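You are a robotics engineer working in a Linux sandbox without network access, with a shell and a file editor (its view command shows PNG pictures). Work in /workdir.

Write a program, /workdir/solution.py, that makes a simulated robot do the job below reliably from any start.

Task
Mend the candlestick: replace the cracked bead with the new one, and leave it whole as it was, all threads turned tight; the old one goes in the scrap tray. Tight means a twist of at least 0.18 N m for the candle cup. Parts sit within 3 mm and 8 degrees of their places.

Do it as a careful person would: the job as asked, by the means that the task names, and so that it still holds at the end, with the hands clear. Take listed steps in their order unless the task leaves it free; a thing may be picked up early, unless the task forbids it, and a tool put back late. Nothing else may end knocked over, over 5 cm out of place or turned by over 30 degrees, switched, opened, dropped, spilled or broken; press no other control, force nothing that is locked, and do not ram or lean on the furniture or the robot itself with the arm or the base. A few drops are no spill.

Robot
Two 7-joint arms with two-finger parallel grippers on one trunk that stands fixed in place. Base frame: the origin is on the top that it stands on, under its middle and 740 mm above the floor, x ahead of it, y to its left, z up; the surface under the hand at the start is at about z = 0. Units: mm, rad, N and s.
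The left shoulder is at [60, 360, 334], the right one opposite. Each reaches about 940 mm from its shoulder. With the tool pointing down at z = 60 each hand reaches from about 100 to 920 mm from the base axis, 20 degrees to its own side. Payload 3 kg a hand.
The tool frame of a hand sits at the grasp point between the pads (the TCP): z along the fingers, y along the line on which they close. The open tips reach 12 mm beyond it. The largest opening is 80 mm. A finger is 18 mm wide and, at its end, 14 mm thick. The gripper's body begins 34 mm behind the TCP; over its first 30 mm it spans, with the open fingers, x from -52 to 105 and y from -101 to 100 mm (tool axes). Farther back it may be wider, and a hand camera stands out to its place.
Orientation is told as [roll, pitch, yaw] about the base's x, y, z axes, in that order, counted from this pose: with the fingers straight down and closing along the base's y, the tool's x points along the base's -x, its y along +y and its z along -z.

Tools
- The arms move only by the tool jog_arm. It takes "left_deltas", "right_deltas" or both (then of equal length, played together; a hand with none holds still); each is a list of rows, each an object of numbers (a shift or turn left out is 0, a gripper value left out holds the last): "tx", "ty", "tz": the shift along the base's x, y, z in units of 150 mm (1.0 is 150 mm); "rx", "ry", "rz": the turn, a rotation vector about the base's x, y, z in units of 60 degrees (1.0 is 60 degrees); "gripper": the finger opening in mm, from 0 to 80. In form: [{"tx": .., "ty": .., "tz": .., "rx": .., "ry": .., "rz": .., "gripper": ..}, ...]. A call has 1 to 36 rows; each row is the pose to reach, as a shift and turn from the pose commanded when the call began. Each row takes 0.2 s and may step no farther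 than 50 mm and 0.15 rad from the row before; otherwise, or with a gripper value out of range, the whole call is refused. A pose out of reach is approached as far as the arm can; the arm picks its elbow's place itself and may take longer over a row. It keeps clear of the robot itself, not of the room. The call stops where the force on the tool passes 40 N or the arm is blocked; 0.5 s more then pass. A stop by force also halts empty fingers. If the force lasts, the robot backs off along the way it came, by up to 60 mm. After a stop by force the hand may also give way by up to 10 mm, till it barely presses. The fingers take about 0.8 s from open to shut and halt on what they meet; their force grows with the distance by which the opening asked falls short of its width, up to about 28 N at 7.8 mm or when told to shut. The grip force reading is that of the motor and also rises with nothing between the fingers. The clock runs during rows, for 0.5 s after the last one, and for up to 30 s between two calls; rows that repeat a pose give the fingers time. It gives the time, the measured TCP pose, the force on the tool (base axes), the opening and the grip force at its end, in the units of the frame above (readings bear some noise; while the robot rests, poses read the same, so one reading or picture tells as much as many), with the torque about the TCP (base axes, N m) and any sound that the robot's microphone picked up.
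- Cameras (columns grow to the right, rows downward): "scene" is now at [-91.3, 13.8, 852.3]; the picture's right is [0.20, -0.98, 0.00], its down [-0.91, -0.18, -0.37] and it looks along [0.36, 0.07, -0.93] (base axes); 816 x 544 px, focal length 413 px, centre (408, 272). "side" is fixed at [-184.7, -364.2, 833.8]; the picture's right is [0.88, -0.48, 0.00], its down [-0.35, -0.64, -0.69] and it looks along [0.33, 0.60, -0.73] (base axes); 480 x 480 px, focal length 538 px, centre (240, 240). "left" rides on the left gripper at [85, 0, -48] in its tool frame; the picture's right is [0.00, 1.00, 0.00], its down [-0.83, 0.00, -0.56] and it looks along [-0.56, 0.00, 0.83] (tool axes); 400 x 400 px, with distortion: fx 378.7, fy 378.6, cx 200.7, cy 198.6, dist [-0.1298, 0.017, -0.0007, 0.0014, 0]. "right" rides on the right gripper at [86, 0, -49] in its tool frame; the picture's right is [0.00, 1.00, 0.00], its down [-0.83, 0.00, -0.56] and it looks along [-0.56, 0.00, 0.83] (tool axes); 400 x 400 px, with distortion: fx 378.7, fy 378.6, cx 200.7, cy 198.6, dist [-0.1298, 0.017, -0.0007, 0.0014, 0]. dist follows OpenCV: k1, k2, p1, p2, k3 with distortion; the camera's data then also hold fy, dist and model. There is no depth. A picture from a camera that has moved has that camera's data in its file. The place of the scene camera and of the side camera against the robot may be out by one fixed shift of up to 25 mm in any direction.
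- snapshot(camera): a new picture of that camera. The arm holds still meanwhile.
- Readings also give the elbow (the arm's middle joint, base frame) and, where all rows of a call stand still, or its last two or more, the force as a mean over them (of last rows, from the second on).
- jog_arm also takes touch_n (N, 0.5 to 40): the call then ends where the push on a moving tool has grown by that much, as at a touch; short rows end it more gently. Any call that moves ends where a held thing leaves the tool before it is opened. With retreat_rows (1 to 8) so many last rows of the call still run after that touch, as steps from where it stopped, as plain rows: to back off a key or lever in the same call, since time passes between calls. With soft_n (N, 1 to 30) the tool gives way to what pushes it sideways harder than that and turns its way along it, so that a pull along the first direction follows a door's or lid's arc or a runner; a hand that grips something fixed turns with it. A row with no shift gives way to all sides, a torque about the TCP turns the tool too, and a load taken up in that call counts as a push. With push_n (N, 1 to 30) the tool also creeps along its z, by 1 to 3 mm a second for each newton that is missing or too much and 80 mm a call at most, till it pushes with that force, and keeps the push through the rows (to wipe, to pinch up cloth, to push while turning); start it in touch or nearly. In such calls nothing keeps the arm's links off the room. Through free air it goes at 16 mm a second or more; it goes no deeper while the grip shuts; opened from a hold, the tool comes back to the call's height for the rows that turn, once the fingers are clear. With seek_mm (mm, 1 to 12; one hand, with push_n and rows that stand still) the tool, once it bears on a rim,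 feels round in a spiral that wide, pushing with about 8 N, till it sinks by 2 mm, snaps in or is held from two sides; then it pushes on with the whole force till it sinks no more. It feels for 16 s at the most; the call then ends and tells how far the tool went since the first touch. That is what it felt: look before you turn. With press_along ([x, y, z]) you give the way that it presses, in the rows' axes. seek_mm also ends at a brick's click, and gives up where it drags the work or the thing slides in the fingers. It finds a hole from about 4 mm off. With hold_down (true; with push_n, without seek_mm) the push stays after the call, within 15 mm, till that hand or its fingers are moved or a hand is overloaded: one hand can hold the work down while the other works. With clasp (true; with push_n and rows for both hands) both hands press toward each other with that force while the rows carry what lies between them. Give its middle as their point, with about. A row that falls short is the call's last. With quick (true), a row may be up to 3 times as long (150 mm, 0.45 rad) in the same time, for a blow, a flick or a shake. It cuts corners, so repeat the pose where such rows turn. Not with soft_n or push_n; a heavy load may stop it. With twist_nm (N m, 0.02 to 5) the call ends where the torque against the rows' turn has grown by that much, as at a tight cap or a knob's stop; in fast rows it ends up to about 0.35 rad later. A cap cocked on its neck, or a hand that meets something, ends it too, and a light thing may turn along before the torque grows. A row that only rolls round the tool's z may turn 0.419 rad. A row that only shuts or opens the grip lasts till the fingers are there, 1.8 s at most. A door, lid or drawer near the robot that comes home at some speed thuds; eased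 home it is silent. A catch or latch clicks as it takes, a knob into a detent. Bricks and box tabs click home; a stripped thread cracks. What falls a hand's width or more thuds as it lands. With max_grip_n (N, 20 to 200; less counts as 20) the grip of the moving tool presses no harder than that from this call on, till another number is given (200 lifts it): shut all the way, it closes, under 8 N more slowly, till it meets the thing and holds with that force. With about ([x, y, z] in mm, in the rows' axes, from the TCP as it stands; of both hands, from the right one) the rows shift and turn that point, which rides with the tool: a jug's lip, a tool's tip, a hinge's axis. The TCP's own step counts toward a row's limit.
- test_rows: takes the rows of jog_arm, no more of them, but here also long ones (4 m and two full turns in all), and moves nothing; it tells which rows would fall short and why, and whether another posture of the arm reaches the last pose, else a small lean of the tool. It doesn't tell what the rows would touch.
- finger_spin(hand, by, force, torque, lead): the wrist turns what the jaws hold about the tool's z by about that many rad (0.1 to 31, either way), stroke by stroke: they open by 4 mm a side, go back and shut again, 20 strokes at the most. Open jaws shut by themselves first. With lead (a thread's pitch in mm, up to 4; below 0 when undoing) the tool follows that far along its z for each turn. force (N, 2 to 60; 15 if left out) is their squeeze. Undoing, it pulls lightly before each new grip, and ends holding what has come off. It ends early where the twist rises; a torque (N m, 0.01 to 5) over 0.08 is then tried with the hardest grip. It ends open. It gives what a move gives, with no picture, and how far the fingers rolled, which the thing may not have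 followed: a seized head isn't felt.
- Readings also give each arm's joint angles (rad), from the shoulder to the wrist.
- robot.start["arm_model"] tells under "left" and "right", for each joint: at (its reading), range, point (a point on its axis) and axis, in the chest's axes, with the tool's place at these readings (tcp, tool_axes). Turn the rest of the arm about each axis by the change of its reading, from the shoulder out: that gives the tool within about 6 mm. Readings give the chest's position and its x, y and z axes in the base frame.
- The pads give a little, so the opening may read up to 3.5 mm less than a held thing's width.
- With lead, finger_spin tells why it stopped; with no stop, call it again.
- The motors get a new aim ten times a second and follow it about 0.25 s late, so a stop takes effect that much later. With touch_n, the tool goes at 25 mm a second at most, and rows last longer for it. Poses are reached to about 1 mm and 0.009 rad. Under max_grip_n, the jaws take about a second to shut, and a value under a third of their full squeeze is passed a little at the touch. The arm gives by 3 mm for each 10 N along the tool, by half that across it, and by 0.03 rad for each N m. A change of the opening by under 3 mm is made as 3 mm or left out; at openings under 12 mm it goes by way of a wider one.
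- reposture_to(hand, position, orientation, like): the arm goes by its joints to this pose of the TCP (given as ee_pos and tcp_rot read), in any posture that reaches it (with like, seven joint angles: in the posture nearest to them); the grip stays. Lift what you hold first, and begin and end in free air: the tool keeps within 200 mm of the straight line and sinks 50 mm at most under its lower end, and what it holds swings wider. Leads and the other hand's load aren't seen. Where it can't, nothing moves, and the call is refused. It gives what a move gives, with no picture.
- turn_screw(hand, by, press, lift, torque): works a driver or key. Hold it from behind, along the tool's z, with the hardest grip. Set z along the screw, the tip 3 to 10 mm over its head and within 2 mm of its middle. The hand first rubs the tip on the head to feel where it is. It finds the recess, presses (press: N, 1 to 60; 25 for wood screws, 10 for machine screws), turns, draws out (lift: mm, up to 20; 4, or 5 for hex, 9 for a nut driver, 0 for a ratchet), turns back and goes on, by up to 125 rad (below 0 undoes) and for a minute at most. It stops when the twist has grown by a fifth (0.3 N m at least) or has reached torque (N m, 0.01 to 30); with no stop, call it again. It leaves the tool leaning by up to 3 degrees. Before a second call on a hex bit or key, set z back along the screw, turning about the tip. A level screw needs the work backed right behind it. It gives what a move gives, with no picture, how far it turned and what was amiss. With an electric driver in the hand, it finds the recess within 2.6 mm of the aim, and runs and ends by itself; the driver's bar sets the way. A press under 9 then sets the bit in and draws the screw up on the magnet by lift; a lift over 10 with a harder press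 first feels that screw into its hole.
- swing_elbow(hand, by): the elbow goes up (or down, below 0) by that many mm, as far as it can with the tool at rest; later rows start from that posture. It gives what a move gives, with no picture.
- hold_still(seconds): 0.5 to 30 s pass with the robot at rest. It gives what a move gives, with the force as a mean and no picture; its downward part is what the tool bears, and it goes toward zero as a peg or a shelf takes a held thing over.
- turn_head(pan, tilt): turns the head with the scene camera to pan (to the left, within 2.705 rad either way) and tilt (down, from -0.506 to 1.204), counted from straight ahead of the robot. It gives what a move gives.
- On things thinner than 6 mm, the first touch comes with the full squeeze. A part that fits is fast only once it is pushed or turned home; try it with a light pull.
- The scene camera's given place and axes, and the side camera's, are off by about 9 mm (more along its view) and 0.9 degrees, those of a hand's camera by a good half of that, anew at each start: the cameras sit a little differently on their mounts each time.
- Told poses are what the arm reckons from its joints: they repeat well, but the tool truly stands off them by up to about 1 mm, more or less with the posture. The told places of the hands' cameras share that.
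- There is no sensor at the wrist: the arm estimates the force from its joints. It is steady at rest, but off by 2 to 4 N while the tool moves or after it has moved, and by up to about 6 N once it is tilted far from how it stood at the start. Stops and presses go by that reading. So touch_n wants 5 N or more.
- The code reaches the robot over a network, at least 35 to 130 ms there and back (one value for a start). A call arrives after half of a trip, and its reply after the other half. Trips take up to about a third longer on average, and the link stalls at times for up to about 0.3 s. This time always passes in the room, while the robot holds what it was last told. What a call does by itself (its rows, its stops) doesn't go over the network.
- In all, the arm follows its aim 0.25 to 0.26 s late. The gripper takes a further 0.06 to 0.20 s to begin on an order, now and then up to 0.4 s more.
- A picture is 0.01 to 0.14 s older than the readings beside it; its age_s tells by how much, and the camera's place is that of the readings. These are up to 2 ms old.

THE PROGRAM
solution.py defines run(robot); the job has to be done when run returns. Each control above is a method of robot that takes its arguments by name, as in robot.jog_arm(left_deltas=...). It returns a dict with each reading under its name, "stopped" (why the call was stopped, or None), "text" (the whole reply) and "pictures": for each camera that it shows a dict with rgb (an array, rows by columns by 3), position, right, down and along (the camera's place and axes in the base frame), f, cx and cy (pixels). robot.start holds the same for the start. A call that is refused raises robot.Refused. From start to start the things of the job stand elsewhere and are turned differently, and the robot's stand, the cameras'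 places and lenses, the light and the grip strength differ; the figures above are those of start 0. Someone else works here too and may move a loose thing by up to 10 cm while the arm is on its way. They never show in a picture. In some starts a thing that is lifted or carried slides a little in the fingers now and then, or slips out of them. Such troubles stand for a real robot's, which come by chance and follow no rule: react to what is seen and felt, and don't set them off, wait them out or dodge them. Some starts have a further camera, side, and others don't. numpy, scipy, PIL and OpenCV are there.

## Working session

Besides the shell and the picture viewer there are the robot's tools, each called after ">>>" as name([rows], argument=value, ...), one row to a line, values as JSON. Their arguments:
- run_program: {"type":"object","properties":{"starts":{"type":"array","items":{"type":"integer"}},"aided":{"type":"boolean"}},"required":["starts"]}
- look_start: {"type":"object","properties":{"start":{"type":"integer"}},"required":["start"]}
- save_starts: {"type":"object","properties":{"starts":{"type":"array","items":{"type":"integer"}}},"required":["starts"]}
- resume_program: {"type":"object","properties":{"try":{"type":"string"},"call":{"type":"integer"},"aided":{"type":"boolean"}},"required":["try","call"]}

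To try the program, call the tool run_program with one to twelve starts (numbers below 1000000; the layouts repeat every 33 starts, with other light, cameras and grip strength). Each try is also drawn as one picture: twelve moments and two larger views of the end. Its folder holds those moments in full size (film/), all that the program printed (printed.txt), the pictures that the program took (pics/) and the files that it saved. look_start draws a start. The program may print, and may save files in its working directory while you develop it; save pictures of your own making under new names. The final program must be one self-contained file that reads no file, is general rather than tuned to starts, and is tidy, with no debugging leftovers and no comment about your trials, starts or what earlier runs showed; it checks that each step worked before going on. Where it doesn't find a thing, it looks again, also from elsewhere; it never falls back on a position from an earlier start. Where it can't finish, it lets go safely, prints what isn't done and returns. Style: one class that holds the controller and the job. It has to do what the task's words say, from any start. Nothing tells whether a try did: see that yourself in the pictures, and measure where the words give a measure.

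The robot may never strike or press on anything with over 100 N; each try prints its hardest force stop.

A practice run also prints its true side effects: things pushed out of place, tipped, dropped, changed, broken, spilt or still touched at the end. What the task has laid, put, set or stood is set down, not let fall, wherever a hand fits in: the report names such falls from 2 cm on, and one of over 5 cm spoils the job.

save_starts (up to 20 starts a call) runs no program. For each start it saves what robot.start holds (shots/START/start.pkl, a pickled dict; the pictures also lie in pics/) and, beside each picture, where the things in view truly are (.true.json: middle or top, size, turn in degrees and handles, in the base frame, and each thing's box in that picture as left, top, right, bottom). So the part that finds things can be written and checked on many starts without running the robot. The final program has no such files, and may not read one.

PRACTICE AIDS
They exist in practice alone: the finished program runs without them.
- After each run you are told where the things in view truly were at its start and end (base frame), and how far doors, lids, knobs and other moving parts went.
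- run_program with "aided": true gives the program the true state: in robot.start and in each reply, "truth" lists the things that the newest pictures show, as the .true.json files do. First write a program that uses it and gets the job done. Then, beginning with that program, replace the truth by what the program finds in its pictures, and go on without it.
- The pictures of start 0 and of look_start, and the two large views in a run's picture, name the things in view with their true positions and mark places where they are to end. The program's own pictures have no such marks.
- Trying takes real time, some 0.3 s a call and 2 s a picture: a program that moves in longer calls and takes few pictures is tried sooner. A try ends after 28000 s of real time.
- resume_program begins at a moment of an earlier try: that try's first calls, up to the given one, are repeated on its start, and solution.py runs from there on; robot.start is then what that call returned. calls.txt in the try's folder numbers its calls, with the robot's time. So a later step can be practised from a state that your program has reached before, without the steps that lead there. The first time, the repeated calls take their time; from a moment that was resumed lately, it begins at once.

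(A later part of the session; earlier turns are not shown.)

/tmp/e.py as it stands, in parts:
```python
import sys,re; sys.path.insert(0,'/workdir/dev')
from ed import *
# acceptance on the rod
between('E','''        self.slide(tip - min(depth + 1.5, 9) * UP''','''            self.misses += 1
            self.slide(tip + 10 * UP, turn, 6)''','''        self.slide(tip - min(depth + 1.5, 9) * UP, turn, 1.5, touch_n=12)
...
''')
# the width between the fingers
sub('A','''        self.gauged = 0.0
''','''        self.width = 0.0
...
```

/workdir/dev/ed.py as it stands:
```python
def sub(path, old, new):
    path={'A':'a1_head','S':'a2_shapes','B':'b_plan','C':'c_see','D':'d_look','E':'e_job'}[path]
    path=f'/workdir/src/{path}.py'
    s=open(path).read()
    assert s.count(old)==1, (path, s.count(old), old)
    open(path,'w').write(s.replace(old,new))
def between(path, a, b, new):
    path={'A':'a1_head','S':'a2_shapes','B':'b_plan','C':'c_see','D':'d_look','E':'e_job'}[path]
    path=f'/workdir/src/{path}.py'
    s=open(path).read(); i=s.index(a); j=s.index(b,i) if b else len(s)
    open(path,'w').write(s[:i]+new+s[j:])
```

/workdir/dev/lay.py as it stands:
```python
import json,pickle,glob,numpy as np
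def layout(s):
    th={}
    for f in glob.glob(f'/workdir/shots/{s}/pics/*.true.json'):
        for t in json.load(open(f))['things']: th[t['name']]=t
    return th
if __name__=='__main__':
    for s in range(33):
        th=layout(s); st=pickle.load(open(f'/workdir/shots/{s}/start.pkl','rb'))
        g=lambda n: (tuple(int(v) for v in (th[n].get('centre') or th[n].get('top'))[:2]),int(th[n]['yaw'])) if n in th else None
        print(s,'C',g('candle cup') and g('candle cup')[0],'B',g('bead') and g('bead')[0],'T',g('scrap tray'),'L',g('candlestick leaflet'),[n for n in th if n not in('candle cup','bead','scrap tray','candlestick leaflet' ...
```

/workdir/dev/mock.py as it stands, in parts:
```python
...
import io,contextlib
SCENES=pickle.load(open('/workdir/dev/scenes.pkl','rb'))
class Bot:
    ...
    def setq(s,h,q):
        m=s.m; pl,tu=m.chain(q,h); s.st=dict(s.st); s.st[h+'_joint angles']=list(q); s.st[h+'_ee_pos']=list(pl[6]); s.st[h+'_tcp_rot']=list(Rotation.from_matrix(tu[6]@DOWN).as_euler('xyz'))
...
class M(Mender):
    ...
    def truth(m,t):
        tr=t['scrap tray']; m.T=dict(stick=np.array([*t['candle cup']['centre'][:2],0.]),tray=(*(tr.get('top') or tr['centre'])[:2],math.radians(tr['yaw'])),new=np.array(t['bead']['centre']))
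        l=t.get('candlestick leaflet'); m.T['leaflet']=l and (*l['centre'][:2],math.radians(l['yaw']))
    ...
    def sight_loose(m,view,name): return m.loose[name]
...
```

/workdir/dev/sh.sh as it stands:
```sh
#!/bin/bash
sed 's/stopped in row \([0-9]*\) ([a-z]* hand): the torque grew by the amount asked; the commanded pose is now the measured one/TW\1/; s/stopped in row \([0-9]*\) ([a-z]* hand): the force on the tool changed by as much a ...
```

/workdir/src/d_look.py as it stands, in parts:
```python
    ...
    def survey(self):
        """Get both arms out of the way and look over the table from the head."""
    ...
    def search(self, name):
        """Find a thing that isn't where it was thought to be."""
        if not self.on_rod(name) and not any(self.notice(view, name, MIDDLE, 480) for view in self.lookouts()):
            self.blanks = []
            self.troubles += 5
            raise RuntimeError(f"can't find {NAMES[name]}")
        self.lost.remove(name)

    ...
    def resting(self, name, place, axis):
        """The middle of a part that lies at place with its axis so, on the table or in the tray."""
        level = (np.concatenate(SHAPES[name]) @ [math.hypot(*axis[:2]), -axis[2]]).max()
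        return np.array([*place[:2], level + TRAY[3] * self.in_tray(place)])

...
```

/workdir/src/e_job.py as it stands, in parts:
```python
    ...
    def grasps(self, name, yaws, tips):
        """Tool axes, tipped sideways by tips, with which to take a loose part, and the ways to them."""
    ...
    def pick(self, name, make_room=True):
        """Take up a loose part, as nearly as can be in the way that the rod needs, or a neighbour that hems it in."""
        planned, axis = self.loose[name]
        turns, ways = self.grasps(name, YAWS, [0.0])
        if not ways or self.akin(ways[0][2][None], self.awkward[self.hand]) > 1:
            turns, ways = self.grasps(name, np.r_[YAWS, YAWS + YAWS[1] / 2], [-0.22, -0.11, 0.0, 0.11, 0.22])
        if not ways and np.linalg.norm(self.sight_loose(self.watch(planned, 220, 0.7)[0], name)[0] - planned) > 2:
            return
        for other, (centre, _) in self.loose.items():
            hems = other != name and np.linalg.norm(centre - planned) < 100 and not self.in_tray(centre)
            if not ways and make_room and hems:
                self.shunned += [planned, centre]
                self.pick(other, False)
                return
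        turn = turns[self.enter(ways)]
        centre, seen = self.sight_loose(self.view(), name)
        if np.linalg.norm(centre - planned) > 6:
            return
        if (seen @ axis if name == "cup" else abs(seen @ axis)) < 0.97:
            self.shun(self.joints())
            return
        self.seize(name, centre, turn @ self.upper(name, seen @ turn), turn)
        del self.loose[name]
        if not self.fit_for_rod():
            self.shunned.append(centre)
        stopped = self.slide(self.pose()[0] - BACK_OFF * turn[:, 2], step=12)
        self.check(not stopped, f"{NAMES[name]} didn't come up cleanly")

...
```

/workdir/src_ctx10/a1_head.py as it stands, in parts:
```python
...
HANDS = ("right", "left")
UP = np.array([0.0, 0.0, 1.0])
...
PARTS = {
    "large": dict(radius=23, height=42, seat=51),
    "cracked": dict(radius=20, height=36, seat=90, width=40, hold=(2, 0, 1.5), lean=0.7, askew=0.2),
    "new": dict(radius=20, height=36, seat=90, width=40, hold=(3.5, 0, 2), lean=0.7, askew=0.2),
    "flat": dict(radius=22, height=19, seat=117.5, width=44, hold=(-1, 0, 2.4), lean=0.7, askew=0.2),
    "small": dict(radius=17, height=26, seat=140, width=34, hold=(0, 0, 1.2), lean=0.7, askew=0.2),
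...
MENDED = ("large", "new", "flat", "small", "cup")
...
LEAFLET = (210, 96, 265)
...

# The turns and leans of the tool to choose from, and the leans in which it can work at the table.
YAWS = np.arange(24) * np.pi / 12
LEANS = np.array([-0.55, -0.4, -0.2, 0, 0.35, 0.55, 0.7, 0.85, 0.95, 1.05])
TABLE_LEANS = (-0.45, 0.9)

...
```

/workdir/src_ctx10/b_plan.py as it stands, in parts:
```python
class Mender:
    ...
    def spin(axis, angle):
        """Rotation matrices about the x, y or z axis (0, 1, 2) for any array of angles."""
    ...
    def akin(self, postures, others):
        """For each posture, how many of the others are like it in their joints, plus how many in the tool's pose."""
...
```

```bash
cd /workdir; grep -n "self.gauged = 0.0\|def arm_balls\|for t in np.arange(8) / 8" src/*.py; python3 - <<'EOF'
s=open('/tmp/e.py').read()
i=s.index("# acceptance on the rod"); j=s.index("# the width between the fingers")
s=s[:i]+s[j:]
s=s.replace("""sub('A','''        self.gauged = 0.0""","""sub(K,'''        self.gauged = 0.0""")
s=s.replace("from ed import *","from ed import *\nimport glob\nK=[k for k,f in zip('ASBCDE',sorted(glob.glob('/workdir/src/*.py'))) if 'self.gauged = 0.0' in open(f).read()][0]")
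open('/tmp/e.py','w').write(s)
EOF
python3 /tmp/e.py; grep -n "let_go\|\"width\"" src/*.py | cut -c1-150; awk 'length>120' src/*.py
```

```text
src/b_plan.py:25:        self.gauged = 0.0
src/b_plan.py:133:            for t in np.arange(8) / 8:
src/b_plan.py:140:    def arm_balls(self, places, turns, hand=None):
src/e_job.py:14:        spread = PARTS[name]["width"] / 2 + 22
src/e_job.py:34:        self.width = PARTS[name]["height" if name == "cup" and abs(axis @ turn[:, 1]) > 0.7 else "width"]
src/e_job.py:46:        self.let_go()
src/e_job.py:49:    def let_go(self):
src/e_job.py:62:        turn = turns[self.enter(self.ways(paths, turns[:, None], name, part["width"] + 16))]
src/e_job.py:75:    def grasps(self, name, yaws, tips, by="width"):
src/e_job.py:163:        self.let_go()
src/e_job.py:266:        self.let_go()
src/e_job.py:298:            self.let_go()
src/e_job.py:310:            self.let_go()
src/e_job.py:314:            self.let_go()
src/e_job.py:343:        self.let_go()
src/e_job.py:359:            self.let_go()
src/e_job.py:408:        self.let_go()
```

```bash
cd /workdir; cat > /tmp/e.py <<'EOF'
import sys,re; sys.path.insert(0,'/workdir/dev')
from ed import *
sub('B','''            (length, depth, height), margin = LEAFLET, self.leaflet_margin(spare)
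            for t in np.arange(8) / 8:
                prisms.append((*self.leaflet, length, depth * (1 - t), margin, 0, height * (t + 1 / 8) + 8))
''','''            (length, depth, height), place = LEAFLET, self.leaflet_behind(spare)
            for t in np.arange(8) / 8:
                prisms.append((*place, length, depth * (1 - t), 10, 0, height * (t + 1 / 8) + 8))
''')
between('B','    def leaflet_margin','    def arm_balls','''    def leaflet_behind(self, name):
        """The leaflet's place, set back by as much of its margin as a part that lies against it shows to be free."""
        middle, yaw = np.array(self.leaflet[:2]), self.leaflet[2]
        if name in self.loose:
            axes = self.spin(2, yaw)[:2, :2]
            along, across = (self.loose[name][0][:2] - middle) @ axes
            if abs(along) < LEAFLET[0] + 10:
                middle -= axes[:, 1] * np.sign(across) * np.clip(LEAFLET[1] + 31 - abs(across), 0, 30)
        return (*middle, yaw)

''')
between('E','''        planned, axis = self.loose[name]
        turns, ways = self.grasps(name, YAWS''','''        if not ways and np.linalg.norm(self.sight_loose(''','''        (planned, axis), turns, ways = self.loose[name], None, []
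        choices = [(YAWS, [0.0], "width"), (np.r_[YAWS, YAWS + YAWS[1] / 2], TIPS, "width")]
        for worn, choice in enumerate(choices + [(YAWS[[6, 18]], TIPS, "height")] * (name == "cup")):
            if not ways or self.akin(ways[0][2][None], self.awkward[self.hand]) > worn:
                others = self.grasps(name, *choice)
                turns, ways = others if others[1] else (turns, ways)
''')
sub('E','def grasps(self, name, yaws, tips, by="width"):','def grasps(self, name, yaws, tips, by):')
sub('A','''# The turns and leans of the tool to choose from, and the leans in which it can work at the table.''','''# The turns, leans and sideways tips of the tool to choose from, and the leans in which it can work at the table.''')
sub('A','''TABLE_LEANS = (''','''TIPS = (-0.22, -0.11, 0.0, 0.11, 0.22)
TABLE_LEANS = (''')
EOF
python3 /tmp/e.py; awk 'length>120' src/*.py; cd dev; cat > wall.py <<'EOF'
from mock import *
def job(n):
    b=Bot(n); m=b.m=M(b); m.truth(layout(n)); m.n=n; m.spots=[]
    for h in HANDS: b.setq(h,np.array(b.st[h+'_joint angles']))
    m.now=b.st; m.survey(); m.loose={}; m.stack=list(MENDED[:2])
    if m.leaflet is None: return
    rng=np.random.default_rng(n); out=[]
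    x,y,yaw=m.leaflet; ax=m.spin(2,yaw); sg=-np.sign(ax[0,1])
    for name in ('cup','cup','small','flat','new'):
        u=rng.uniform(-200,200); c=np.array([x,y,0])+ax@[u,sg*(96+0.72*PARTS[name]['radius']+rng.normal(0,4)),0]
        a=UP if name!='cup' else m.spin(2,yaw+rng.choice([0,np.pi])+rng.normal(0,.15))@m.spin(1,1.465)@UP
        if name in('small','new'): a=m.spin(2,rng.uniform(0,7))@m.spin(1,rng.uniform(0,1.5))@UP
        m.loose={name:(m.resting(name,c,a),a)}; s=''
        for m.hand in HANDS:
            r=[bool(m.grasps(name,*ch)[1]) for ch in [(YAWS,[0.],'width'),(np.r_[YAWS,YAWS+YAWS[1]/2],TIPS,'width')]+[(YAWS[[6,18]],TIPS,'height')]*(name=='cup')]
            s+=''.join('01'[k] for k in r)+'/'
        out.append(f'{name} {s} d{np.linalg.norm(c[:2]-m.stick[:2]):.0f}')
    print(n,out,flush=True)
from multiprocessing import Pool
Pool(2).map(job,range(0,33,2),1)
EOF
time python3 wall.py
```

```text
0 ['cup 000/000/ d101', 'cup 000/000/ d88', 'small 00/00/ d92', 'flat 00/01/ d317', 'new 00/00/ d304']
2 ['cup 000/000/ d307', 'cup 001/001/ d259', 'small 11/11/ d355', 'flat 11/11/ d329', 'new 00/00/ d260']
4 ['cup 001/001/ d172', 'cup 000/000/ d106', 'small 11/01/ d206', 'flat 00/01/ d114', 'new 11/11/ d132']
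6 ['cup 000/001/ d135', 'cup 000/000/ d106', 'small 00/11/ d280', 'flat 11/11/ d132', 'new 00/00/ d104']
10 ['cup 001/001/ d136', 'cup 001/001/ d137', 'small 01/01/ d109', 'flat 00/00/ d191', 'new 00/00/ d105']
8 ['cup 001/001/ d225', 'cup 001/001/ d402', 'small 11/11/ d232', 'flat 11/11/ d198', 'new 11/11/ d190']
12 ['cup 000/000/ d148', 'cup 000/000/ d162', 'small 01/11/ d162', 'flat 11/11/ d196', 'new 11/11/ d154']
16 ['cup 001/001/ d268', 'cup 001/001/ d277', 'small 01/01/ d309', 'flat 11/11/ d282', 'new 11/11/ d342']
14 ['cup 000/000/ d264', 'cup 001/001/ d194', 'small 11/11/ d220', 'flat 11/11/ d133', 'new 11/11/ d228']
20 ['cup 001/001/ d272', 'cup 001/001/ d231', 'small 11/11/ d143', 'flat 11/11/ d277', 'new 01/01/ d350']
18 ['cup 001/001/ d230', 'cup 001/001/ d317', 'small 11/11/ d230', 'flat 11/11/ d258', 'new 11/11/ d293']
24 ['cup 001/001/ d188', 'cup 001/001/ d233', 'small 01/01/ d280', 'flat 00/00/ d344', 'new 01/01/ d296']
22 ['cup 001/001/ d167', 'cup 001/001/ d181', 'small 11/11/ d279', 'flat 00/11/ d168', 'new 11/11/ d151']
26 ['cup 000/000/ d118', 'cup 001/001/ d169', 'small 11/11/ d163', 'flat 00/00/ d114', 'new 01/01/ d110']
28 ['cup 001/001/ d190', 'cup 001/001/ d182', 'small 01/01/ d225', 'flat 00/00/ d176', 'new 11/11/ d172']
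30 ['cup 000/000/ d139', 'cup 001/001/ d340', 'small 01/00/ d105', 'flat 11/11/ d288', 'new 11/11/ d193']
32 ['cup 001/001/ d319', 'cup 001/001/ d178', 'small 11/11/ d182', 'flat 11/11/ d195', 'new 11/11/ d159']
real	0m27.347s
user	0m45.335s
sys	0m4.858s
```

```bash
cd /workdir; sed -i 's/np.clip(LEAFLET\[1\] + 31 - abs(across), 0, 30)/np.clip(LEAFLET[1] + 35 - abs(across), 0, 35)/' src/b_plan.py; cd dev; python3 wall.py; cd ..; cat > exp/p12.py <<'EOF'


def prepare(m):
    m.stack = list(MENDED[:4]); m.scrapped = True; m.seat = 173.0; m.wound = 0.0
    survey = m.survey
    def again():
        survey()
        m.lost = [n for n in m.lost if n != "new"] + ["cup"]
        m.loose.pop("new", None)
        m.loose["cracked"] = np.array([152.0, -183, 22]), UP
    m.survey = again
    calibrate = m.calibrate
    def cal():
        calibrate(); m.loose.pop("new", None)
    m.calibrate = cal
EOF
cat src/*.py dev/log.py exp/p12.py > solution.py
```

```text
0 ['cup 000/000/ d101', 'cup 000/000/ d88', 'small 00/00/ d92', 'flat 00/11/ d317', 'new 00/00/ d304']
2 ['cup 001/001/ d307', 'cup 001/001/ d259', 'small 11/11/ d355', 'flat 11/11/ d329', 'new 00/00/ d260']
6 ['cup 000/001/ d135', 'cup 000/000/ d106', 'small 00/11/ d280', 'flat 11/11/ d132', 'new 00/00/ d104']
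4 ['cup 001/001/ d172', 'cup 000/000/ d106', 'small 11/11/ d206', 'flat 00/01/ d114', 'new 11/11/ d132']
10 ['cup 001/001/ d136', 'cup 001/001/ d137', 'small 01/01/ d109', 'flat 00/00/ d191', 'new 01/01/ d105']
12 ['cup 000/000/ d148', 'cup 000/000/ d162', 'small 01/11/ d162', 'flat 11/11/ d196', 'new 11/11/ d154']
8 ['cup 001/001/ d225', 'cup 001/001/ d402', 'small 11/11/ d232', 'flat 11/11/ d198', 'new 11/11/ d190']
16 ['cup 001/001/ d268', 'cup 001/001/ d277', 'small 01/01/ d309', 'flat 11/11/ d282', 'new 11/11/ d342']
14 ['cup 001/001/ d264', 'cup 001/001/ d194', 'small 11/11/ d220', 'flat 11/11/ d133', 'new 11/11/ d228']
20 ['cup 001/001/ d272', 'cup 001/001/ d231', 'small 11/11/ d143', 'flat 11/11/ d277', 'new 11/01/ d350']
18 ['cup 001/001/ d230', 'cup 001/001/ d317', 'small 11/11/ d230', 'flat 11/11/ d258', 'new 11/11/ d293']
24 ['cup 001/001/ d188', 'cup 001/001/ d233', 'small 11/11/ d280', 'flat 00/01/ d344', 'new 11/11/ d296']
22 ['cup 001/001/ d167', 'cup 001/001/ d181', 'small 11/11/ d279', 'flat 00/11/ d168', 'new 11/11/ d151']
26 ['cup 000/000/ d118', 'cup 001/001/ d169', 'small 11/11/ d163', 'flat 00/00/ d114', 'new 01/01/ d110']
28 ['cup 001/001/ d190', 'cup 001/001/ d182', 'small 11/11/ d225', 'flat 00/00/ d176', 'new 11/11/ d172']
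30 ['cup 000/000/ d139', 'cup 001/001/ d340', 'small 01/00/ d105', 'flat 11/11/ d288', 'new 11/11/ d193']
32 ['cup 001/001/ d319', 'cup 001/001/ d178', 'small 11/11/ d182', 'flat 11/11/ d195', 'new 11/11/ d159']
```

>>> resume_program(try="047_start202", call=275, aided=true)

```text
start 202: the program ran to its end; ended at 849 s after 269 calls; force stops 0; side effects: none; picture: runs/050_start202/film.png
truly, at the start (base frame, mm): candlestick foot middle [184.0, 111.0, 81.0], turned -17.0 degrees; large bead middle [184.0, 111.0, 51.0], turned -17.0 degrees; bead middle [155.0, -8.0, 18.0], turned 24.0 degrees; flat bead middle [184.0, 111.0, 117.0], turned -17.0 degrees; small bead middle [184.0, 111.0, 140.0], turned -17.0 degrees; candle cup middle [184.0, 111.0, 173.0], turned -17.0 degrees; cracked bead middle [184.0, 111.0, 90.0], turned -17.0 degrees; scrap tray top [154.0, -183.0, 4.0], turned 67.0 degrees; candlestick leaflet middle [403.0, 108.0, 133.0], turned -102.0 degrees
truly, at the end (base frame, mm): candlestick foot middle [189.0, 113.0, 81.0], turned -25.0 degrees; large bead middle [189.0, 113.0, 51.0], turned -25.0 degrees; bead middle [189.0, 113.0, 90.0], turned 135.0 degrees; flat bead middle [189.0, 113.0, 117.0], turned -11.0 degrees; small bead middle [189.0, 113.0, 140.0], turned -35.0 degrees; candle cup middle [189.0, 113.0, 173.0], turned 12.0 degrees; cracked bead middle [152.0, -183.0, 22.0], turned -77.0 degrees; scrap tray top [154.0, -183.0, 4.0], turned 67.0 degrees
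1 Trouble: the candle cup isn't where it was.
1 Trouble: can't find the candle cup.
1 The candlestick is mended.
```

```bash
cd /workdir; dev/sh.sh 050_start202 190 | grep -v "^fit\|picture" | head -120
```

```text
[0] t=429 cpu=0 survey () right
[0] t=429 cpu=0 stand_by () right
route 3
entered row 0 q [-0.02,-0.37,-0.48,2.35,0.0,1.78,-0.0] p [327.6,-496.6,349.3] t=434
[3] t=434 cpu=1 stand_by () left
entered row 0 q [-0.01,-0.36,-0.48,2.35,0.0,1.78,-0.0] p [327.8,496.2,348.7] t=437
locate leaflet ([418.68,118.33,0.0],-1.77,0.87) true 
locate stick ([192.8,123.24,0.0],0.00,0.97) true [185,111,81] y-16 t0
locate tray ([168.57,-169.66,0.0],1.17,0.83) true [154,-183,4] y67 tNone
locate new ([169.86,-171.86,18.0],0.00,0.85) true [185,111,90] y144 t0
handicap right 51.41
handicap left 101.11
[7] t=438 cpu=2 stand_by () left
entered row 0 q [1.08,-0.18,-1.7,2.24,0.0,2.09,-0.0] p [284.7,518.3,311.2] t=444
[9] t=444 cpu=2 calibrate () right
route 3
entered row 6 q [0.96,-0.19,0.31,2.46,0.07,0.87,-0.34] p [192.9,77.9,266.7] t=448
locate stick ([185.33,108.09,0.0],0.00,0.91) true [185,111,81] y-16 t0
entered row 23 q [0.92,-0.09,0.44,2.39,0.05,0.84,1.59] p [160.1,114.9,252.5] t=452
entered row 0 q [0.75,0.14,0.31,2.14,0.5,1.23,0.8] p [230.2,108.3,241.5] t=454
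entered row 14 q [1.18,-0.06,0.13,2.41,0.01,0.79,-2.37] p [184.1,106.8,235.8] t=460
locate leaflet ([411.29,106.3,0.0],-1.77,0.86) true 
locate new ([176.56,-185.06,18.0],0.00,0.09) true [185,111,90] y144 t0
locate tray ([160.93,-181.77,0.0],1.17,0.83) true [154,-183,12] y67 t0
mount [-0.229,1.5375,2.8867,0.0121,0.0058,-0.0139] stick [185.31,111.15,0.0] true [185,111,81] y-16 t0 tray (160.93,-181.77,1.17) [154,-183,12] y67 t0 new None [185,111,90] y144 t0
[20] t=460 cpu=7 search (cup) right
entered row 10 q [1.09,-0.09,0.15,2.42,0.02,0.81,-1.39] p [218.0,92.4,244.4] t=466
locate stick ([155.57,114.71,0.0],0.00,0.27) true [185,111,81] y-16 t0
locate cup ([-47.99,77.53,20.0],0.00,0.22) true [264,-31,16] y-41 t84
[23] t=466 cpu=8 stand_by () right
route 4
entered row 0 q [1.23,-0.18,-1.89,2.22,-0.0,2.16,0.03] p [274.4,-525.5,317.9] t=475
locate cup ([265.46,-33.45,20.0],0.00,0.89) true [264,-31,16] y-41 t84
[28] t=475 cpu=9 pick (cup) right
route 4
hop True from [1.09,-0.3,-1.34,2.38,-0.34,2.63,-0.43] to [1.64,-0.26,-1.3,2.43,-0.22,2.32,-0.13] got [1.58,-0.21,-1.24,2.43,-0.22,2.31,-0.17] room 116 36
entered row 221 q [2.48,0.44,-1.16,2.72,0.04,0.36,1.82] p [243.4,-21.0,81.1] t=485
locate cup ([244.96,-28.84,20.0],0.00,0.45) true [264,-31,16] y-41 t84
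Trouble: the candle cup isn't where it was.
[34] t=485 cpu=10 search (cup) right
route 3
entered row 2 q [1.95,-0.16,-0.58,2.47,-0.12,0.8,0.93] p [153.4,92.1,244.0] t=489
locate stick ([212.46,122.42,0.0],0.00,0.33) true [185,111,81] y-16 t0
locate cup ([248.39,-14.41,20.0],0.00,0.33) true [264,-31,16] y-41 t84
[39] t=489 cpu=11 stand_by () right
route 3
hop True from [1.65,-0.23,-0.68,2.44,-0.37,1.75,0.95] to [1.5,-0.26,-1.57,2.38,-0.43,2.7,0.46] got [1.5,-0.22,-1.57,2.38,-0.45,2.69,0.41] room 126 32
entered row 0 q [1.25,-0.18,-1.91,2.22,-0.0,2.16,0.04] p [274.8,-525.7,316.9] t=497
locate cup ([-63.79,455.48,20.0],0.00,0.19) true [264,-31,16] y-41 t84
route 3
entered row 1 q [1.8,-0.16,-0.71,2.35,0.41,1.42,0.69] p [161.5,19.3,285.0] t=502
locate cup ([256.24,-9.5,20.0],0.00,0.30) true [264,-31,16] y-41 t84
entered row 6 q [1.58,-0.26,-0.44,2.44,-0.35,1.61,-0.28] p [250.3,-105.3,285.6] t=505
locate cup ([258.16,-57.7,20.0],0.00,0.22) true [264,-31,16] y-41 t84
entered row 14 q [1.63,-0.14,-0.22,2.47,-1.1,0.63,-1.39] p [185.3,143.1,285.4] t=507
locate cup ([273.5,-9.0,20.0],0.00,0.26) true [264,-31,16] y-41 t84
entered row 0 q [1.16,0.2,0.07,1.97,0.67,1.3,0.94] p [134.9,189.8,285.4] t=512
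locate cup ([-64.41,150.45,20.0],0.00,0.15) true [264,-31,16] y-41 t84
entered row 4 q [1.13,-0.46,0.15,2.64,0.19,1.65,0.14] p [97.1,-125.9,285.3] t=515
locate cup ([-70.0,-80.43,20.0],0.00,0.17) true [264,-31,16] y-41 t84
entered row 10 q [1.3,-0.12,0.04,2.37,-0.71,1.22,-0.92] p [265.3,37.9,285.9] t=518
locate cup ([268.13,-58.5,20.0],0.00,0.18) true [264,-31,16] y-41 t84
entered row 20 q [1.14,0.52,-0.04,1.6,0.87,0.82,1.6] p [337.3,335.5,285.1] t=523
locate cup ([242.54,310.56,20.0],0.00,0.04) true [264,-31,16] y-41 t84
route 3
entered row 20 q [-0.22,-0.33,-0.34,2.53,0.23,1.54,0.46] p [338.3,-464.5,286.1] t=531
locate cup ([398.99,-161.14,20.0],0.00,0.04) true [264,-31,16] y-41 t84
Trouble: can't find the candle cup.
[67] t=531 cpu=15 search (cup) right
route 3
entered row 6 q [0.89,-0.18,0.4,2.5,0.09,0.8,-0.35] p [184.9,73.5,243.3] t=537
locate stick ([182.16,110.14,0.0],0.00,0.29) true [185,111,81] y-16 t0
locate cup ([280.24,251.3,20.0],0.00,0.05) true [264,-31,16] y-41 t84
[72] t=537 cpu=16 stand_by () right
route 3
entered row 0 q [1.24,-0.18,-1.9,2.22,-0.01,2.16,0.03] p [275.0,-525.2,317.1] t=545
locate cup ([265.4,-32.61,20.0],0.00,0.90) true [264,-31,16] y-41 t84
[76] t=545 cpu=17 pick (cup) right
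route 4
[78] reposture_to REFUSED it found no way there; nothing moved
hop False from [1.12,0.24,-1.94,2.42,0.24,2.29,0.22] to [1.11,0.62,-2.11,2.64,0.49,2.41,0.47] got  room 68 30
route 4
entered row 1 q [2.55,0.47,-1.1,2.86,0.48,0.04,1.02] p [239.7,-32.9,80.3] t=560
locate cup ([247.21,-36.43,20.0],0.00,0.84) true [264,-31,16] y-41 t84
loose cup ([265.29,-30.62,15.79],[-0.39,-0.92,0.11]) true [264,-31,16] y-41 t84
[86] t=560 cpu=21 pick (cup) right
entered row 31 q [2.54,0.49,-1.14,2.83,0.25,0.11,1.62] p [238.8,-27.6,76.3] t=566
locate cup ([246.52,-29.98,20.0],0.00,0.58) true [264,-31,16] y-41 t84
loose cup ([265.11,-30.69,15.79],[-0.37,-0.92,0.11]) true [264,-31,16] y-41 t84
[92] {'touch_n': 10} p[262.3,-30.4,21.3] yaw -0.45 F[-0.5,1.5,2.0] M[-0.19,0.03,0.05] op 55.6  None 
seized (cup,[-0.22,0.0,6.58],[-0.1,-0.98,-0.19]) op 39.9 grip 26.6 true [263,-31,20] y-12 t96 foot [185,111,81] y-16 t0
[94] t=577 cpu=24 park () right
route 4
hop True from [2.61,0.14,-1.34,2.83,0.51,0.18,1.7] to [2.17,-0.45,-1.2,2.82,0.56,0.81,1.34] got [2.13,-0.4,-1.15,2.81,0.62,0.84,1.3] room 52 34
hop True from [2.13,-0.4,-1.15,2.81,0.62,0.84,1.3] to [1.74,-1.04,-1.07,2.8,0.62,1.44,0.98] got [1.7,-0.98,-1.03,2.8,0.66,1.48,0.93] room 128 87
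entered row 154 q [0.84,0.4,-0.73,2.66,1.2,1.25,0.07] p [327.4,-227.6,56.0] t=589
held False (cup,[-0.22,0.0,6.58],[-0.1,-0.98,-0.19]) world [324.78,-223.09,51.98] tilt 88.3 true [326,-226,55] y120 t90
[103] {'touch_n': 14} p[306.5,-191.4,28.5] yaw -1.05 F[2.0,-1.0,0.9] M[-0.01,0.07,0.25] op 39.9  None 
[104] {'touch_n': 10} p[302.5,-185.0,24.4] yaw -1.05 F[1.7,-0.3,0.0] M[0.09,0.17,0.28] op 39.9  None 
[105] {'touch_n': 6} p[302.8,-185.3,20.5] yaw -1.05 F[0.6,2.1,1.5] M[-0.14,-0.03,0.28] op 39.9  None 
locate cup ([302.68,-184.18,20.0],0.00,0.90) true [301,-183,16] y125 t84
loose cup ([301.86,-183.57,15.79],[-0.86,-0.5,0.11]) true [301,-183,16] y125 t84
[108] t=597 cpu=29 pick (cup) right
route 4
entered row 12 q [2.28,0.19,-1.23,2.92,1.82,0.08,-1.28] p [290.1,-190.4,81.3] t=613
locate cup ([297.5,-185.57,20.0],0.00,0.81) true [301,-183,16] y125 t84
loose cup ([302.14,-183.03,15.79],[-0.86,-0.5,0.11]) true [301,-183,16] y125 t84
[120] {'touch_n': 10} p[300.8,-183.8,22.1] yaw 0.53 F[0.8,2.0,0.7] M[-0.21,0.14,-0.08] op 45.8  None 
seized (cup,[-0.26,0.0,6.3],[0.95,0.0,-0.3]) op 29.7 grip 27.6 true [302,-184,16] y126 t84 foot [185,111,81] y-16 t0
[122] t=624 cpu=32 park () right
hop True from [1.96,-0.13,-1.12,2.89,1.52,-0.14,-1.75] to [1.74,-0.45,-1.13,2.84,1.34,-0.38,-2.35] got [1.62,-0.38,-1.01,2.86,1.27,-0.3,-2.25] room 48 83
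[125] reposture_to REFUSED it found no way there; nothing moved
hop False from [1.62,-0.38,-1.01,2.86,1.27,-0.3,-2.25] to [1.06,-0.12,-0.73,2.84,1.7,0.29,-1.1] got  room 67 80
[127] reposture_to REFUSED it found no way there; nothing moved
hop False from [1.54,-0.48,-0.95,2.92,1.36,-0.35,-2.37] to [0.96,-0.33,-0.64,2.88,1.71,0.11,-1.14] got  room 87 81
[129] reposture_to REFUSED it found no way there; nothing moved
hop False from [1.45,-0.54,-0.79,2.88,1.72,-0.39,-2.67] to [1.15,-0.23,-0.72,2.83,1.89,0.29,-1.63] got  room 31 61
[131] reposture_to REFUSED it found no way there; nothing moved
hop False from [1.48,-0.62,-0.8,2.79,1.96,-0.49,-2.95] to [1.22,-0.15,-0.83,2.82,2.03,0.31,-1.36] got  room 44 73
route 3
```

View /workdir/runs/050_start202/film.png

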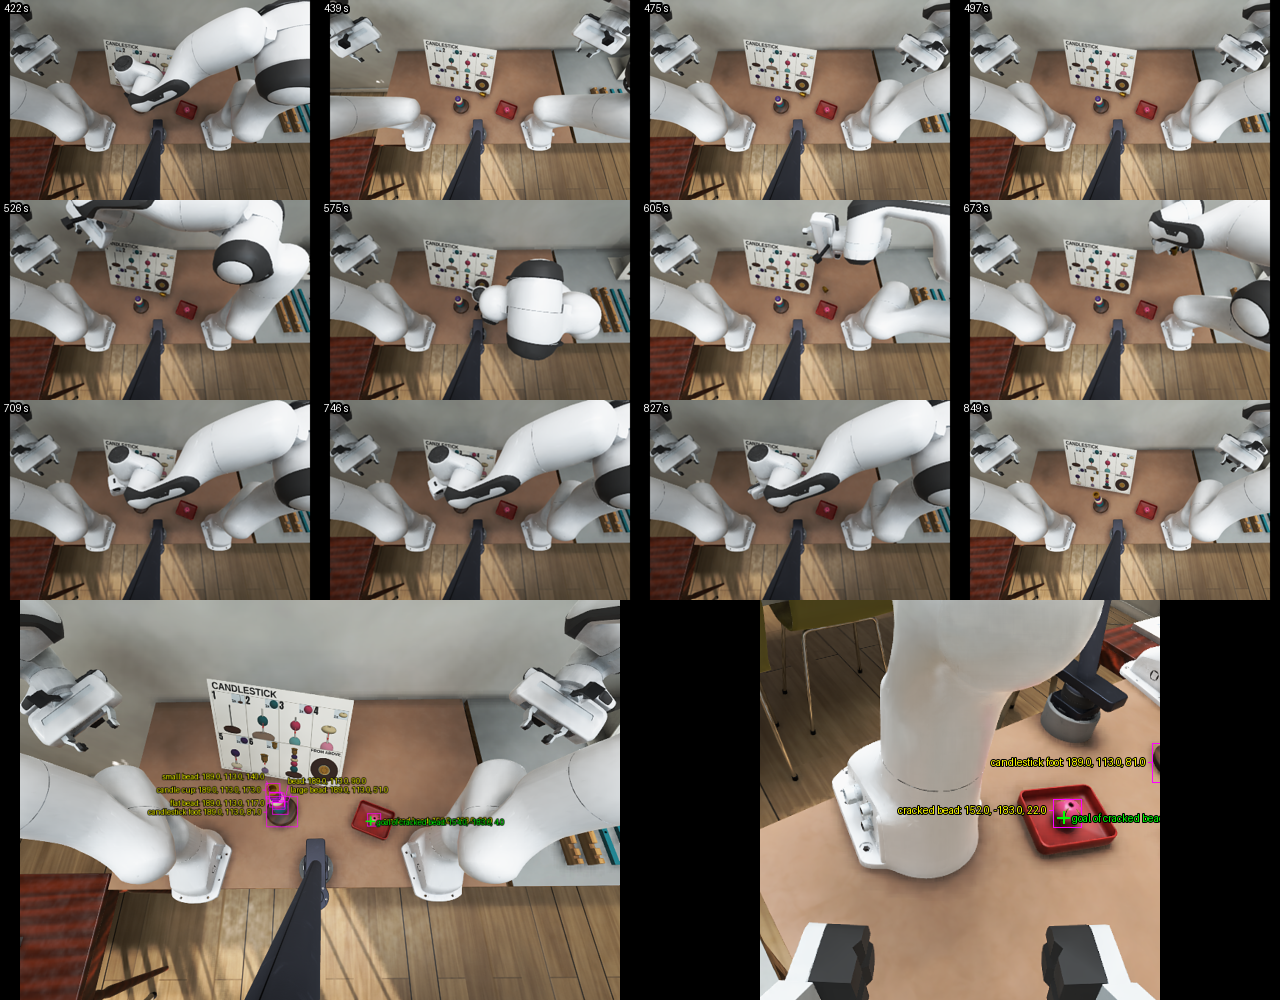

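```bash
cd /workdir; dev/sh.sh 050_start202 170 | grep -v "^fit\|picture" | sed -n 120,175p; grep -h "locate \(cup\|new\|flat\|small\|cracked\)" runs/0[34]*/log.txt | python3 -c "
import sys,re,numpy as np
a=[];b=[]
for l in sys.stdin:
    m=re.search(r'locate (\w+) \(\[(.*?)\], .*?, (.*?)\) true \[(.*?)\]',l)
    if not m or '(old)' in l: continue
    p=np.array(eval(m.group(2)));t=np.array(eval(m.group(4)));s=float(m.group(3))
    (a if np.linalg.norm((p-t)[:2])<25 and t[2]<40 else b).append((s,m.group(1)))
print('right',len(a),sorted(a)[:25]); print('wrong',len(b),sorted(b)[::-1][:40])"
```

```text
route 3
[133] reposture_to REFUSED it found no way there; nothing moved
hop False from [1.38,-0.67,-0.81,2.79,2.04,-0.49,-3.12] to [1.25,-0.58,-0.83,2.81,2.05,0.01,-1.84] got  room 50 74
route 3
[136] reposture_to REFUSED it found no way there; nothing moved
hop False from [1.27,-0.53,-0.89,2.74,1.91,-0.07,-2.28] to [1.17,-0.43,-1.04,2.75,1.98,0.15,-1.07] got  room 54 72
[138] reposture_to REFUSED it found no way there; nothing moved
hop False from [1.14,-0.57,-0.75,2.81,1.99,-0.07,-2.32] to [1.5,-0.62,-1.37,2.78,2.02,0.14,-1.29] got  room 92 71
hop True from [1.32,-0.84,-0.93,2.8,1.9,-0.34,-2.36] to [1.59,-0.76,-1.46,2.78,1.97,0.01,-1.31] got [1.57,-0.7,-1.43,2.8,1.91,0.06,-1.21] room 87 71
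entered row 248 q [1.86,-0.68,-1.99,2.75,2.05,0.35,-0.26] p [392.8,-256.2,60.5] t=645
held True (cup,[1.43,0.7,5.31],[0.95,0.0,-0.3]) world [395.96,-252.07,58.57] tilt 17.8 true [396,-252,57] y11 t18
[143] {'touch_n': 14} p[413.5,-220.5,31.6] yaw -2.08 F[0.2,1.1,-2.3] M[0.08,0.08,-0.2] op 29.7  None 
[144] {'touch_n': 10} p[417.0,-214.4,26.8] yaw -2.09 F[0.3,0.6,0.2] M[-0.04,0.22,0.05] op 29.7  None 
[145] {'touch_n': 6} p[416.8,-214.1,24.9] yaw -2.09 F[0.5,1.4,0.9] M[-0.03,0.19,0.03] op 29.7 [2.171,-0.775,-2.201,2.602,2.25,0.405,-0.442] TOUCH3
locate cup ([425.31,-205.22,20.0],0.00,0.85) true [416,-215,20] y9 t0
loose cup ([417.12,-215.39,20.0],[-0.0,-0.0,1.0]) true [416,-215,20] y9 t0
[148] t=653 cpu=34 pick (cup) right
entered row 163 q [0.07,0.1,0.29,2.77,-0.12,0.27,-0.58] p [417.3,-215.3,86.5] t=662
locate cup ([417.25,-202.42,20.0],0.00,0.83) true [416,-215,20] y9 t0
loose cup ([417.25,-215.53,20.0],[-0.0,-0.0,1.0]) true [416,-215,20] y9 t0
[156] {'touch_n': 10} p[417.8,-215.5,26.3] yaw 1.05 F[-1.1,1.3,2.2] M[-0.16,-0.06,-0.04] op 46.5  None 
seized (cup,[0.29,0.0,6.4],[0.0,0.0,-1.0]) op 29.7 grip 27.4 true [417,-216,20] y9 t0 foot [185,111,81] y-16 t0
[158] t=670 cpu=36 thread () right
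route 4
entered row 7 q [0.67,0.12,0.67,2.33,-0.12,0.72,-0.41] p [176.8,142.2,198.6] t=677
held True (cup,[0.29,-0.18,6.46],[0.0,0.0,-1.0]) world [177.04,141.96,192.14] tilt 0.1 true [177,142,192] y54 t0
stick [186.05,110.75,0.0] top [185.37,111.33,140.0] true [185,111,81] y-16 t0 [185,111,140] y-26 t0
[166] {'touch_n': 12} p[185.6,111.3,182.3] yaw 1.83 F[-2.0,1.3,4.8] M[-0.11,0.07,-0.04] op 29.7  None 
[169] t=684 cpu=38 tighten () right
entered row 12 q [0.7,-0.06,0.61,2.39,0.05,0.8,-1.87] p [185.9,110.6,239.7] t=687
stick [185.81,110.99,0.0] top [186.09,110.87,177.12] true [185,111,81] y-16 t0 [185,111,176] y54 t0
[174] {'touch_n': 10} p[186.3,111.3,183.1] yaw -3.14 F[-0.3,0.3,1.5] M[0.02,-0.03,0.1] op 46.9  None 
seized (cup,[-0.22,0.0,5.98],[0.0,0.0,-1.0]) op 29.7 grip 26.8 true [185,111,176] y54 t0 foot [185,111,81] y-16 t0
[176] {'push_n': 11.256} p[184.9,111.4,182.9] yaw 0.00 F[-4.5,1.4,7.9] M[-0.27,0.0,-0.06] op 29.7 [0.845,0.065,0.464,2.431,-0.052,0.653,1.347] None  foot [185,111,81] y-1
wound 3.14 twists () M [-0.08,-0.08,-0.07] rel 251.0
[179] t=701 cpu=38 tighten () right
entered row 13 q [0.92,-0.06,0.39,2.39,0.02,0.8,-2.11] p [185.9,110.9,238.8] t=707
stick [185.92,111.32,0.0] top [186.22,111.29,176.83] true [185,111,81] y-17 t0 [185,111,175] y-126 t0
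[185] {'touch_n': 10} p[186.2,111.3,182.6] yaw -2.88 F[-1.1,2.0,1.5] M[-0.2,-0.07,0.14] op 46.9  None 
seized (cup,[0.02,0.0,5.87],[0.0,0.0,-1.0]) op 29.7 grip 27.4 true [185,111,175] y-126 t0 foot [185,111,81] y-17 t0
[187] {'push_n': 11.508} p[184.9,111.4,182.4] yaw 0.26 F[-5.0,-0.4,10.5] M[-0.22,-0.04,0.04] op 29.7 [1.011,0.063,0.3,2.428,-0.044,0.654,1.08] None  foot [185,111,81] y-1
wound 6.28 twists () M [0.04,0.03,0.0] rel 71.0
[190] t=720 cpu=39 tighten () right
entered row 13 q [1.04,-0.05,0.27,2.39,0.02,0.8,-2.11] p [185.8,111.3,239.0] t=726
stick [185.9,111.22,0.0] top [186.14,111.2,176.26] true [185,111,81] y-17 t0 [185,111,175] y54 t0
[196] {'touch_n': 10} p[186.2,111.2,182.6] yaw -2.88 F[-0.5,1.2,3.0] M[-0.05,-0.07,-0.03] op 46.5  None 
seized (cup,[-0.02,0.0,6.54],[0.0,0.0,-1.0]) op 29.7 grip 27.1 true [185,111,175] y54 t0 foot [185,111,81] y-17 t0
[198] {'push_n': 11.382} p[184.9,111.8,182.2] yaw 0.26 F[-3.5,-0.8,10.5] M[-0.25,0.27,0.03] op 29.7 [1.108,0.063,0.202,2.428,-0.024,0.656,1.066] None  foot [185,111,81] y
wound 9.42 twists () M [0.06,0.08,0.0] rel 251.0
[201] t=740 cpu=39 tighten () right
entered row 14 q [1.12,-0.05,0.19,2.39,0.01,0.8,-2.36] p [186.0,111.1,239.2] t=746
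stick [185.76,111.34,0.0] top [185.99,111.38,175.74] true [185,111,81] y-17 t0 [185,111,174] y-126 t0
[207] {'touch_n': 10} p[186.1,111.3,181.6] yaw -2.61 F[0.9,0.8,2.3] M[-0.13,0.15,0.09] op 46.5  None 
seized (cup,[-0.09,0.0,5.96],[0.0,0.0,-1.0]) op 29.7 grip 27.4 true [185,111,174] y-126 t0 foot [185,111,81] y-17 t0
[209] {'push_n': 11.508} p[185.0,111.4,181.2] yaw 0.53 F[-3.8,-3.1,10.8] M[-0.16,0.19,0.08] op 29.7 [1.175,0.063,0.138,2.429,-0.028,0.649,0.806] None  foot [185,112,81] y
wound 12.57 twists () M [0.07,0.08,0.01] rel 72.0
right 920 [(0.1, 'new'), (0.21, 'cup'), (0.22, 'cup'), (0.24, 'cup'), (0.25, 'cup'), (0.28, 'cup'), (0.29, 'cup'), (0.35, 'cup'), (0.38, 'cracked'), (0.39, 'new'), (0.41, 'small'), (0.44, 'cup'), (0.46, 'cup'), (0.54, 'cup'), (0.54, 'cup'), (0.56, 'cup'), (0.56, 'new'), (0.56, 'new'), (0.58, 'cracked'), (0.58, 'flat'), (0.59, 'cup'), (0.6, 'cracked'), (0.61, 'cup'), (0.63, 'new'), (0.64, 'cracked')]
wrong 291 [(0.98, 'new'), (0.98, 'new'), (0.98, 'new'), (0.98, 'new'), (0.98, 'new'), (0.98, 'new'), (0.98, 'new'), (0.96, 'new'), (0.96, 'new'), (0.96, 'new'), (0.94, 'new'), (0.94, 'new'), (0.92, 'new'), (0.92, 'new'), (0.9, 'new'), (0.89, 'new'), (0.88, 'new'), (0.87, 'new'), (0.87, 'new'), (0.85, 'new'), (0.84, 'cup'), (0.83, 'new'), (0.82, 'cup'), (0.65, 'cracked'), (0.48, 'flat'), (0.47, 'flat'), (0.43, 'flat'), (0.43, 'flat'), (0.43, 'flat'), (0.43, 'flat'), (0.43, 'flat'), (0.41, 'flat'), (0.41, 'flat'), (0.39, 'flat'), (0.39, 'flat'), (0.39, 'flat'), (0.39, 'flat'), (0.39, 'cup'), (0.38, 'flat'), (0.38, 'flat')]
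```

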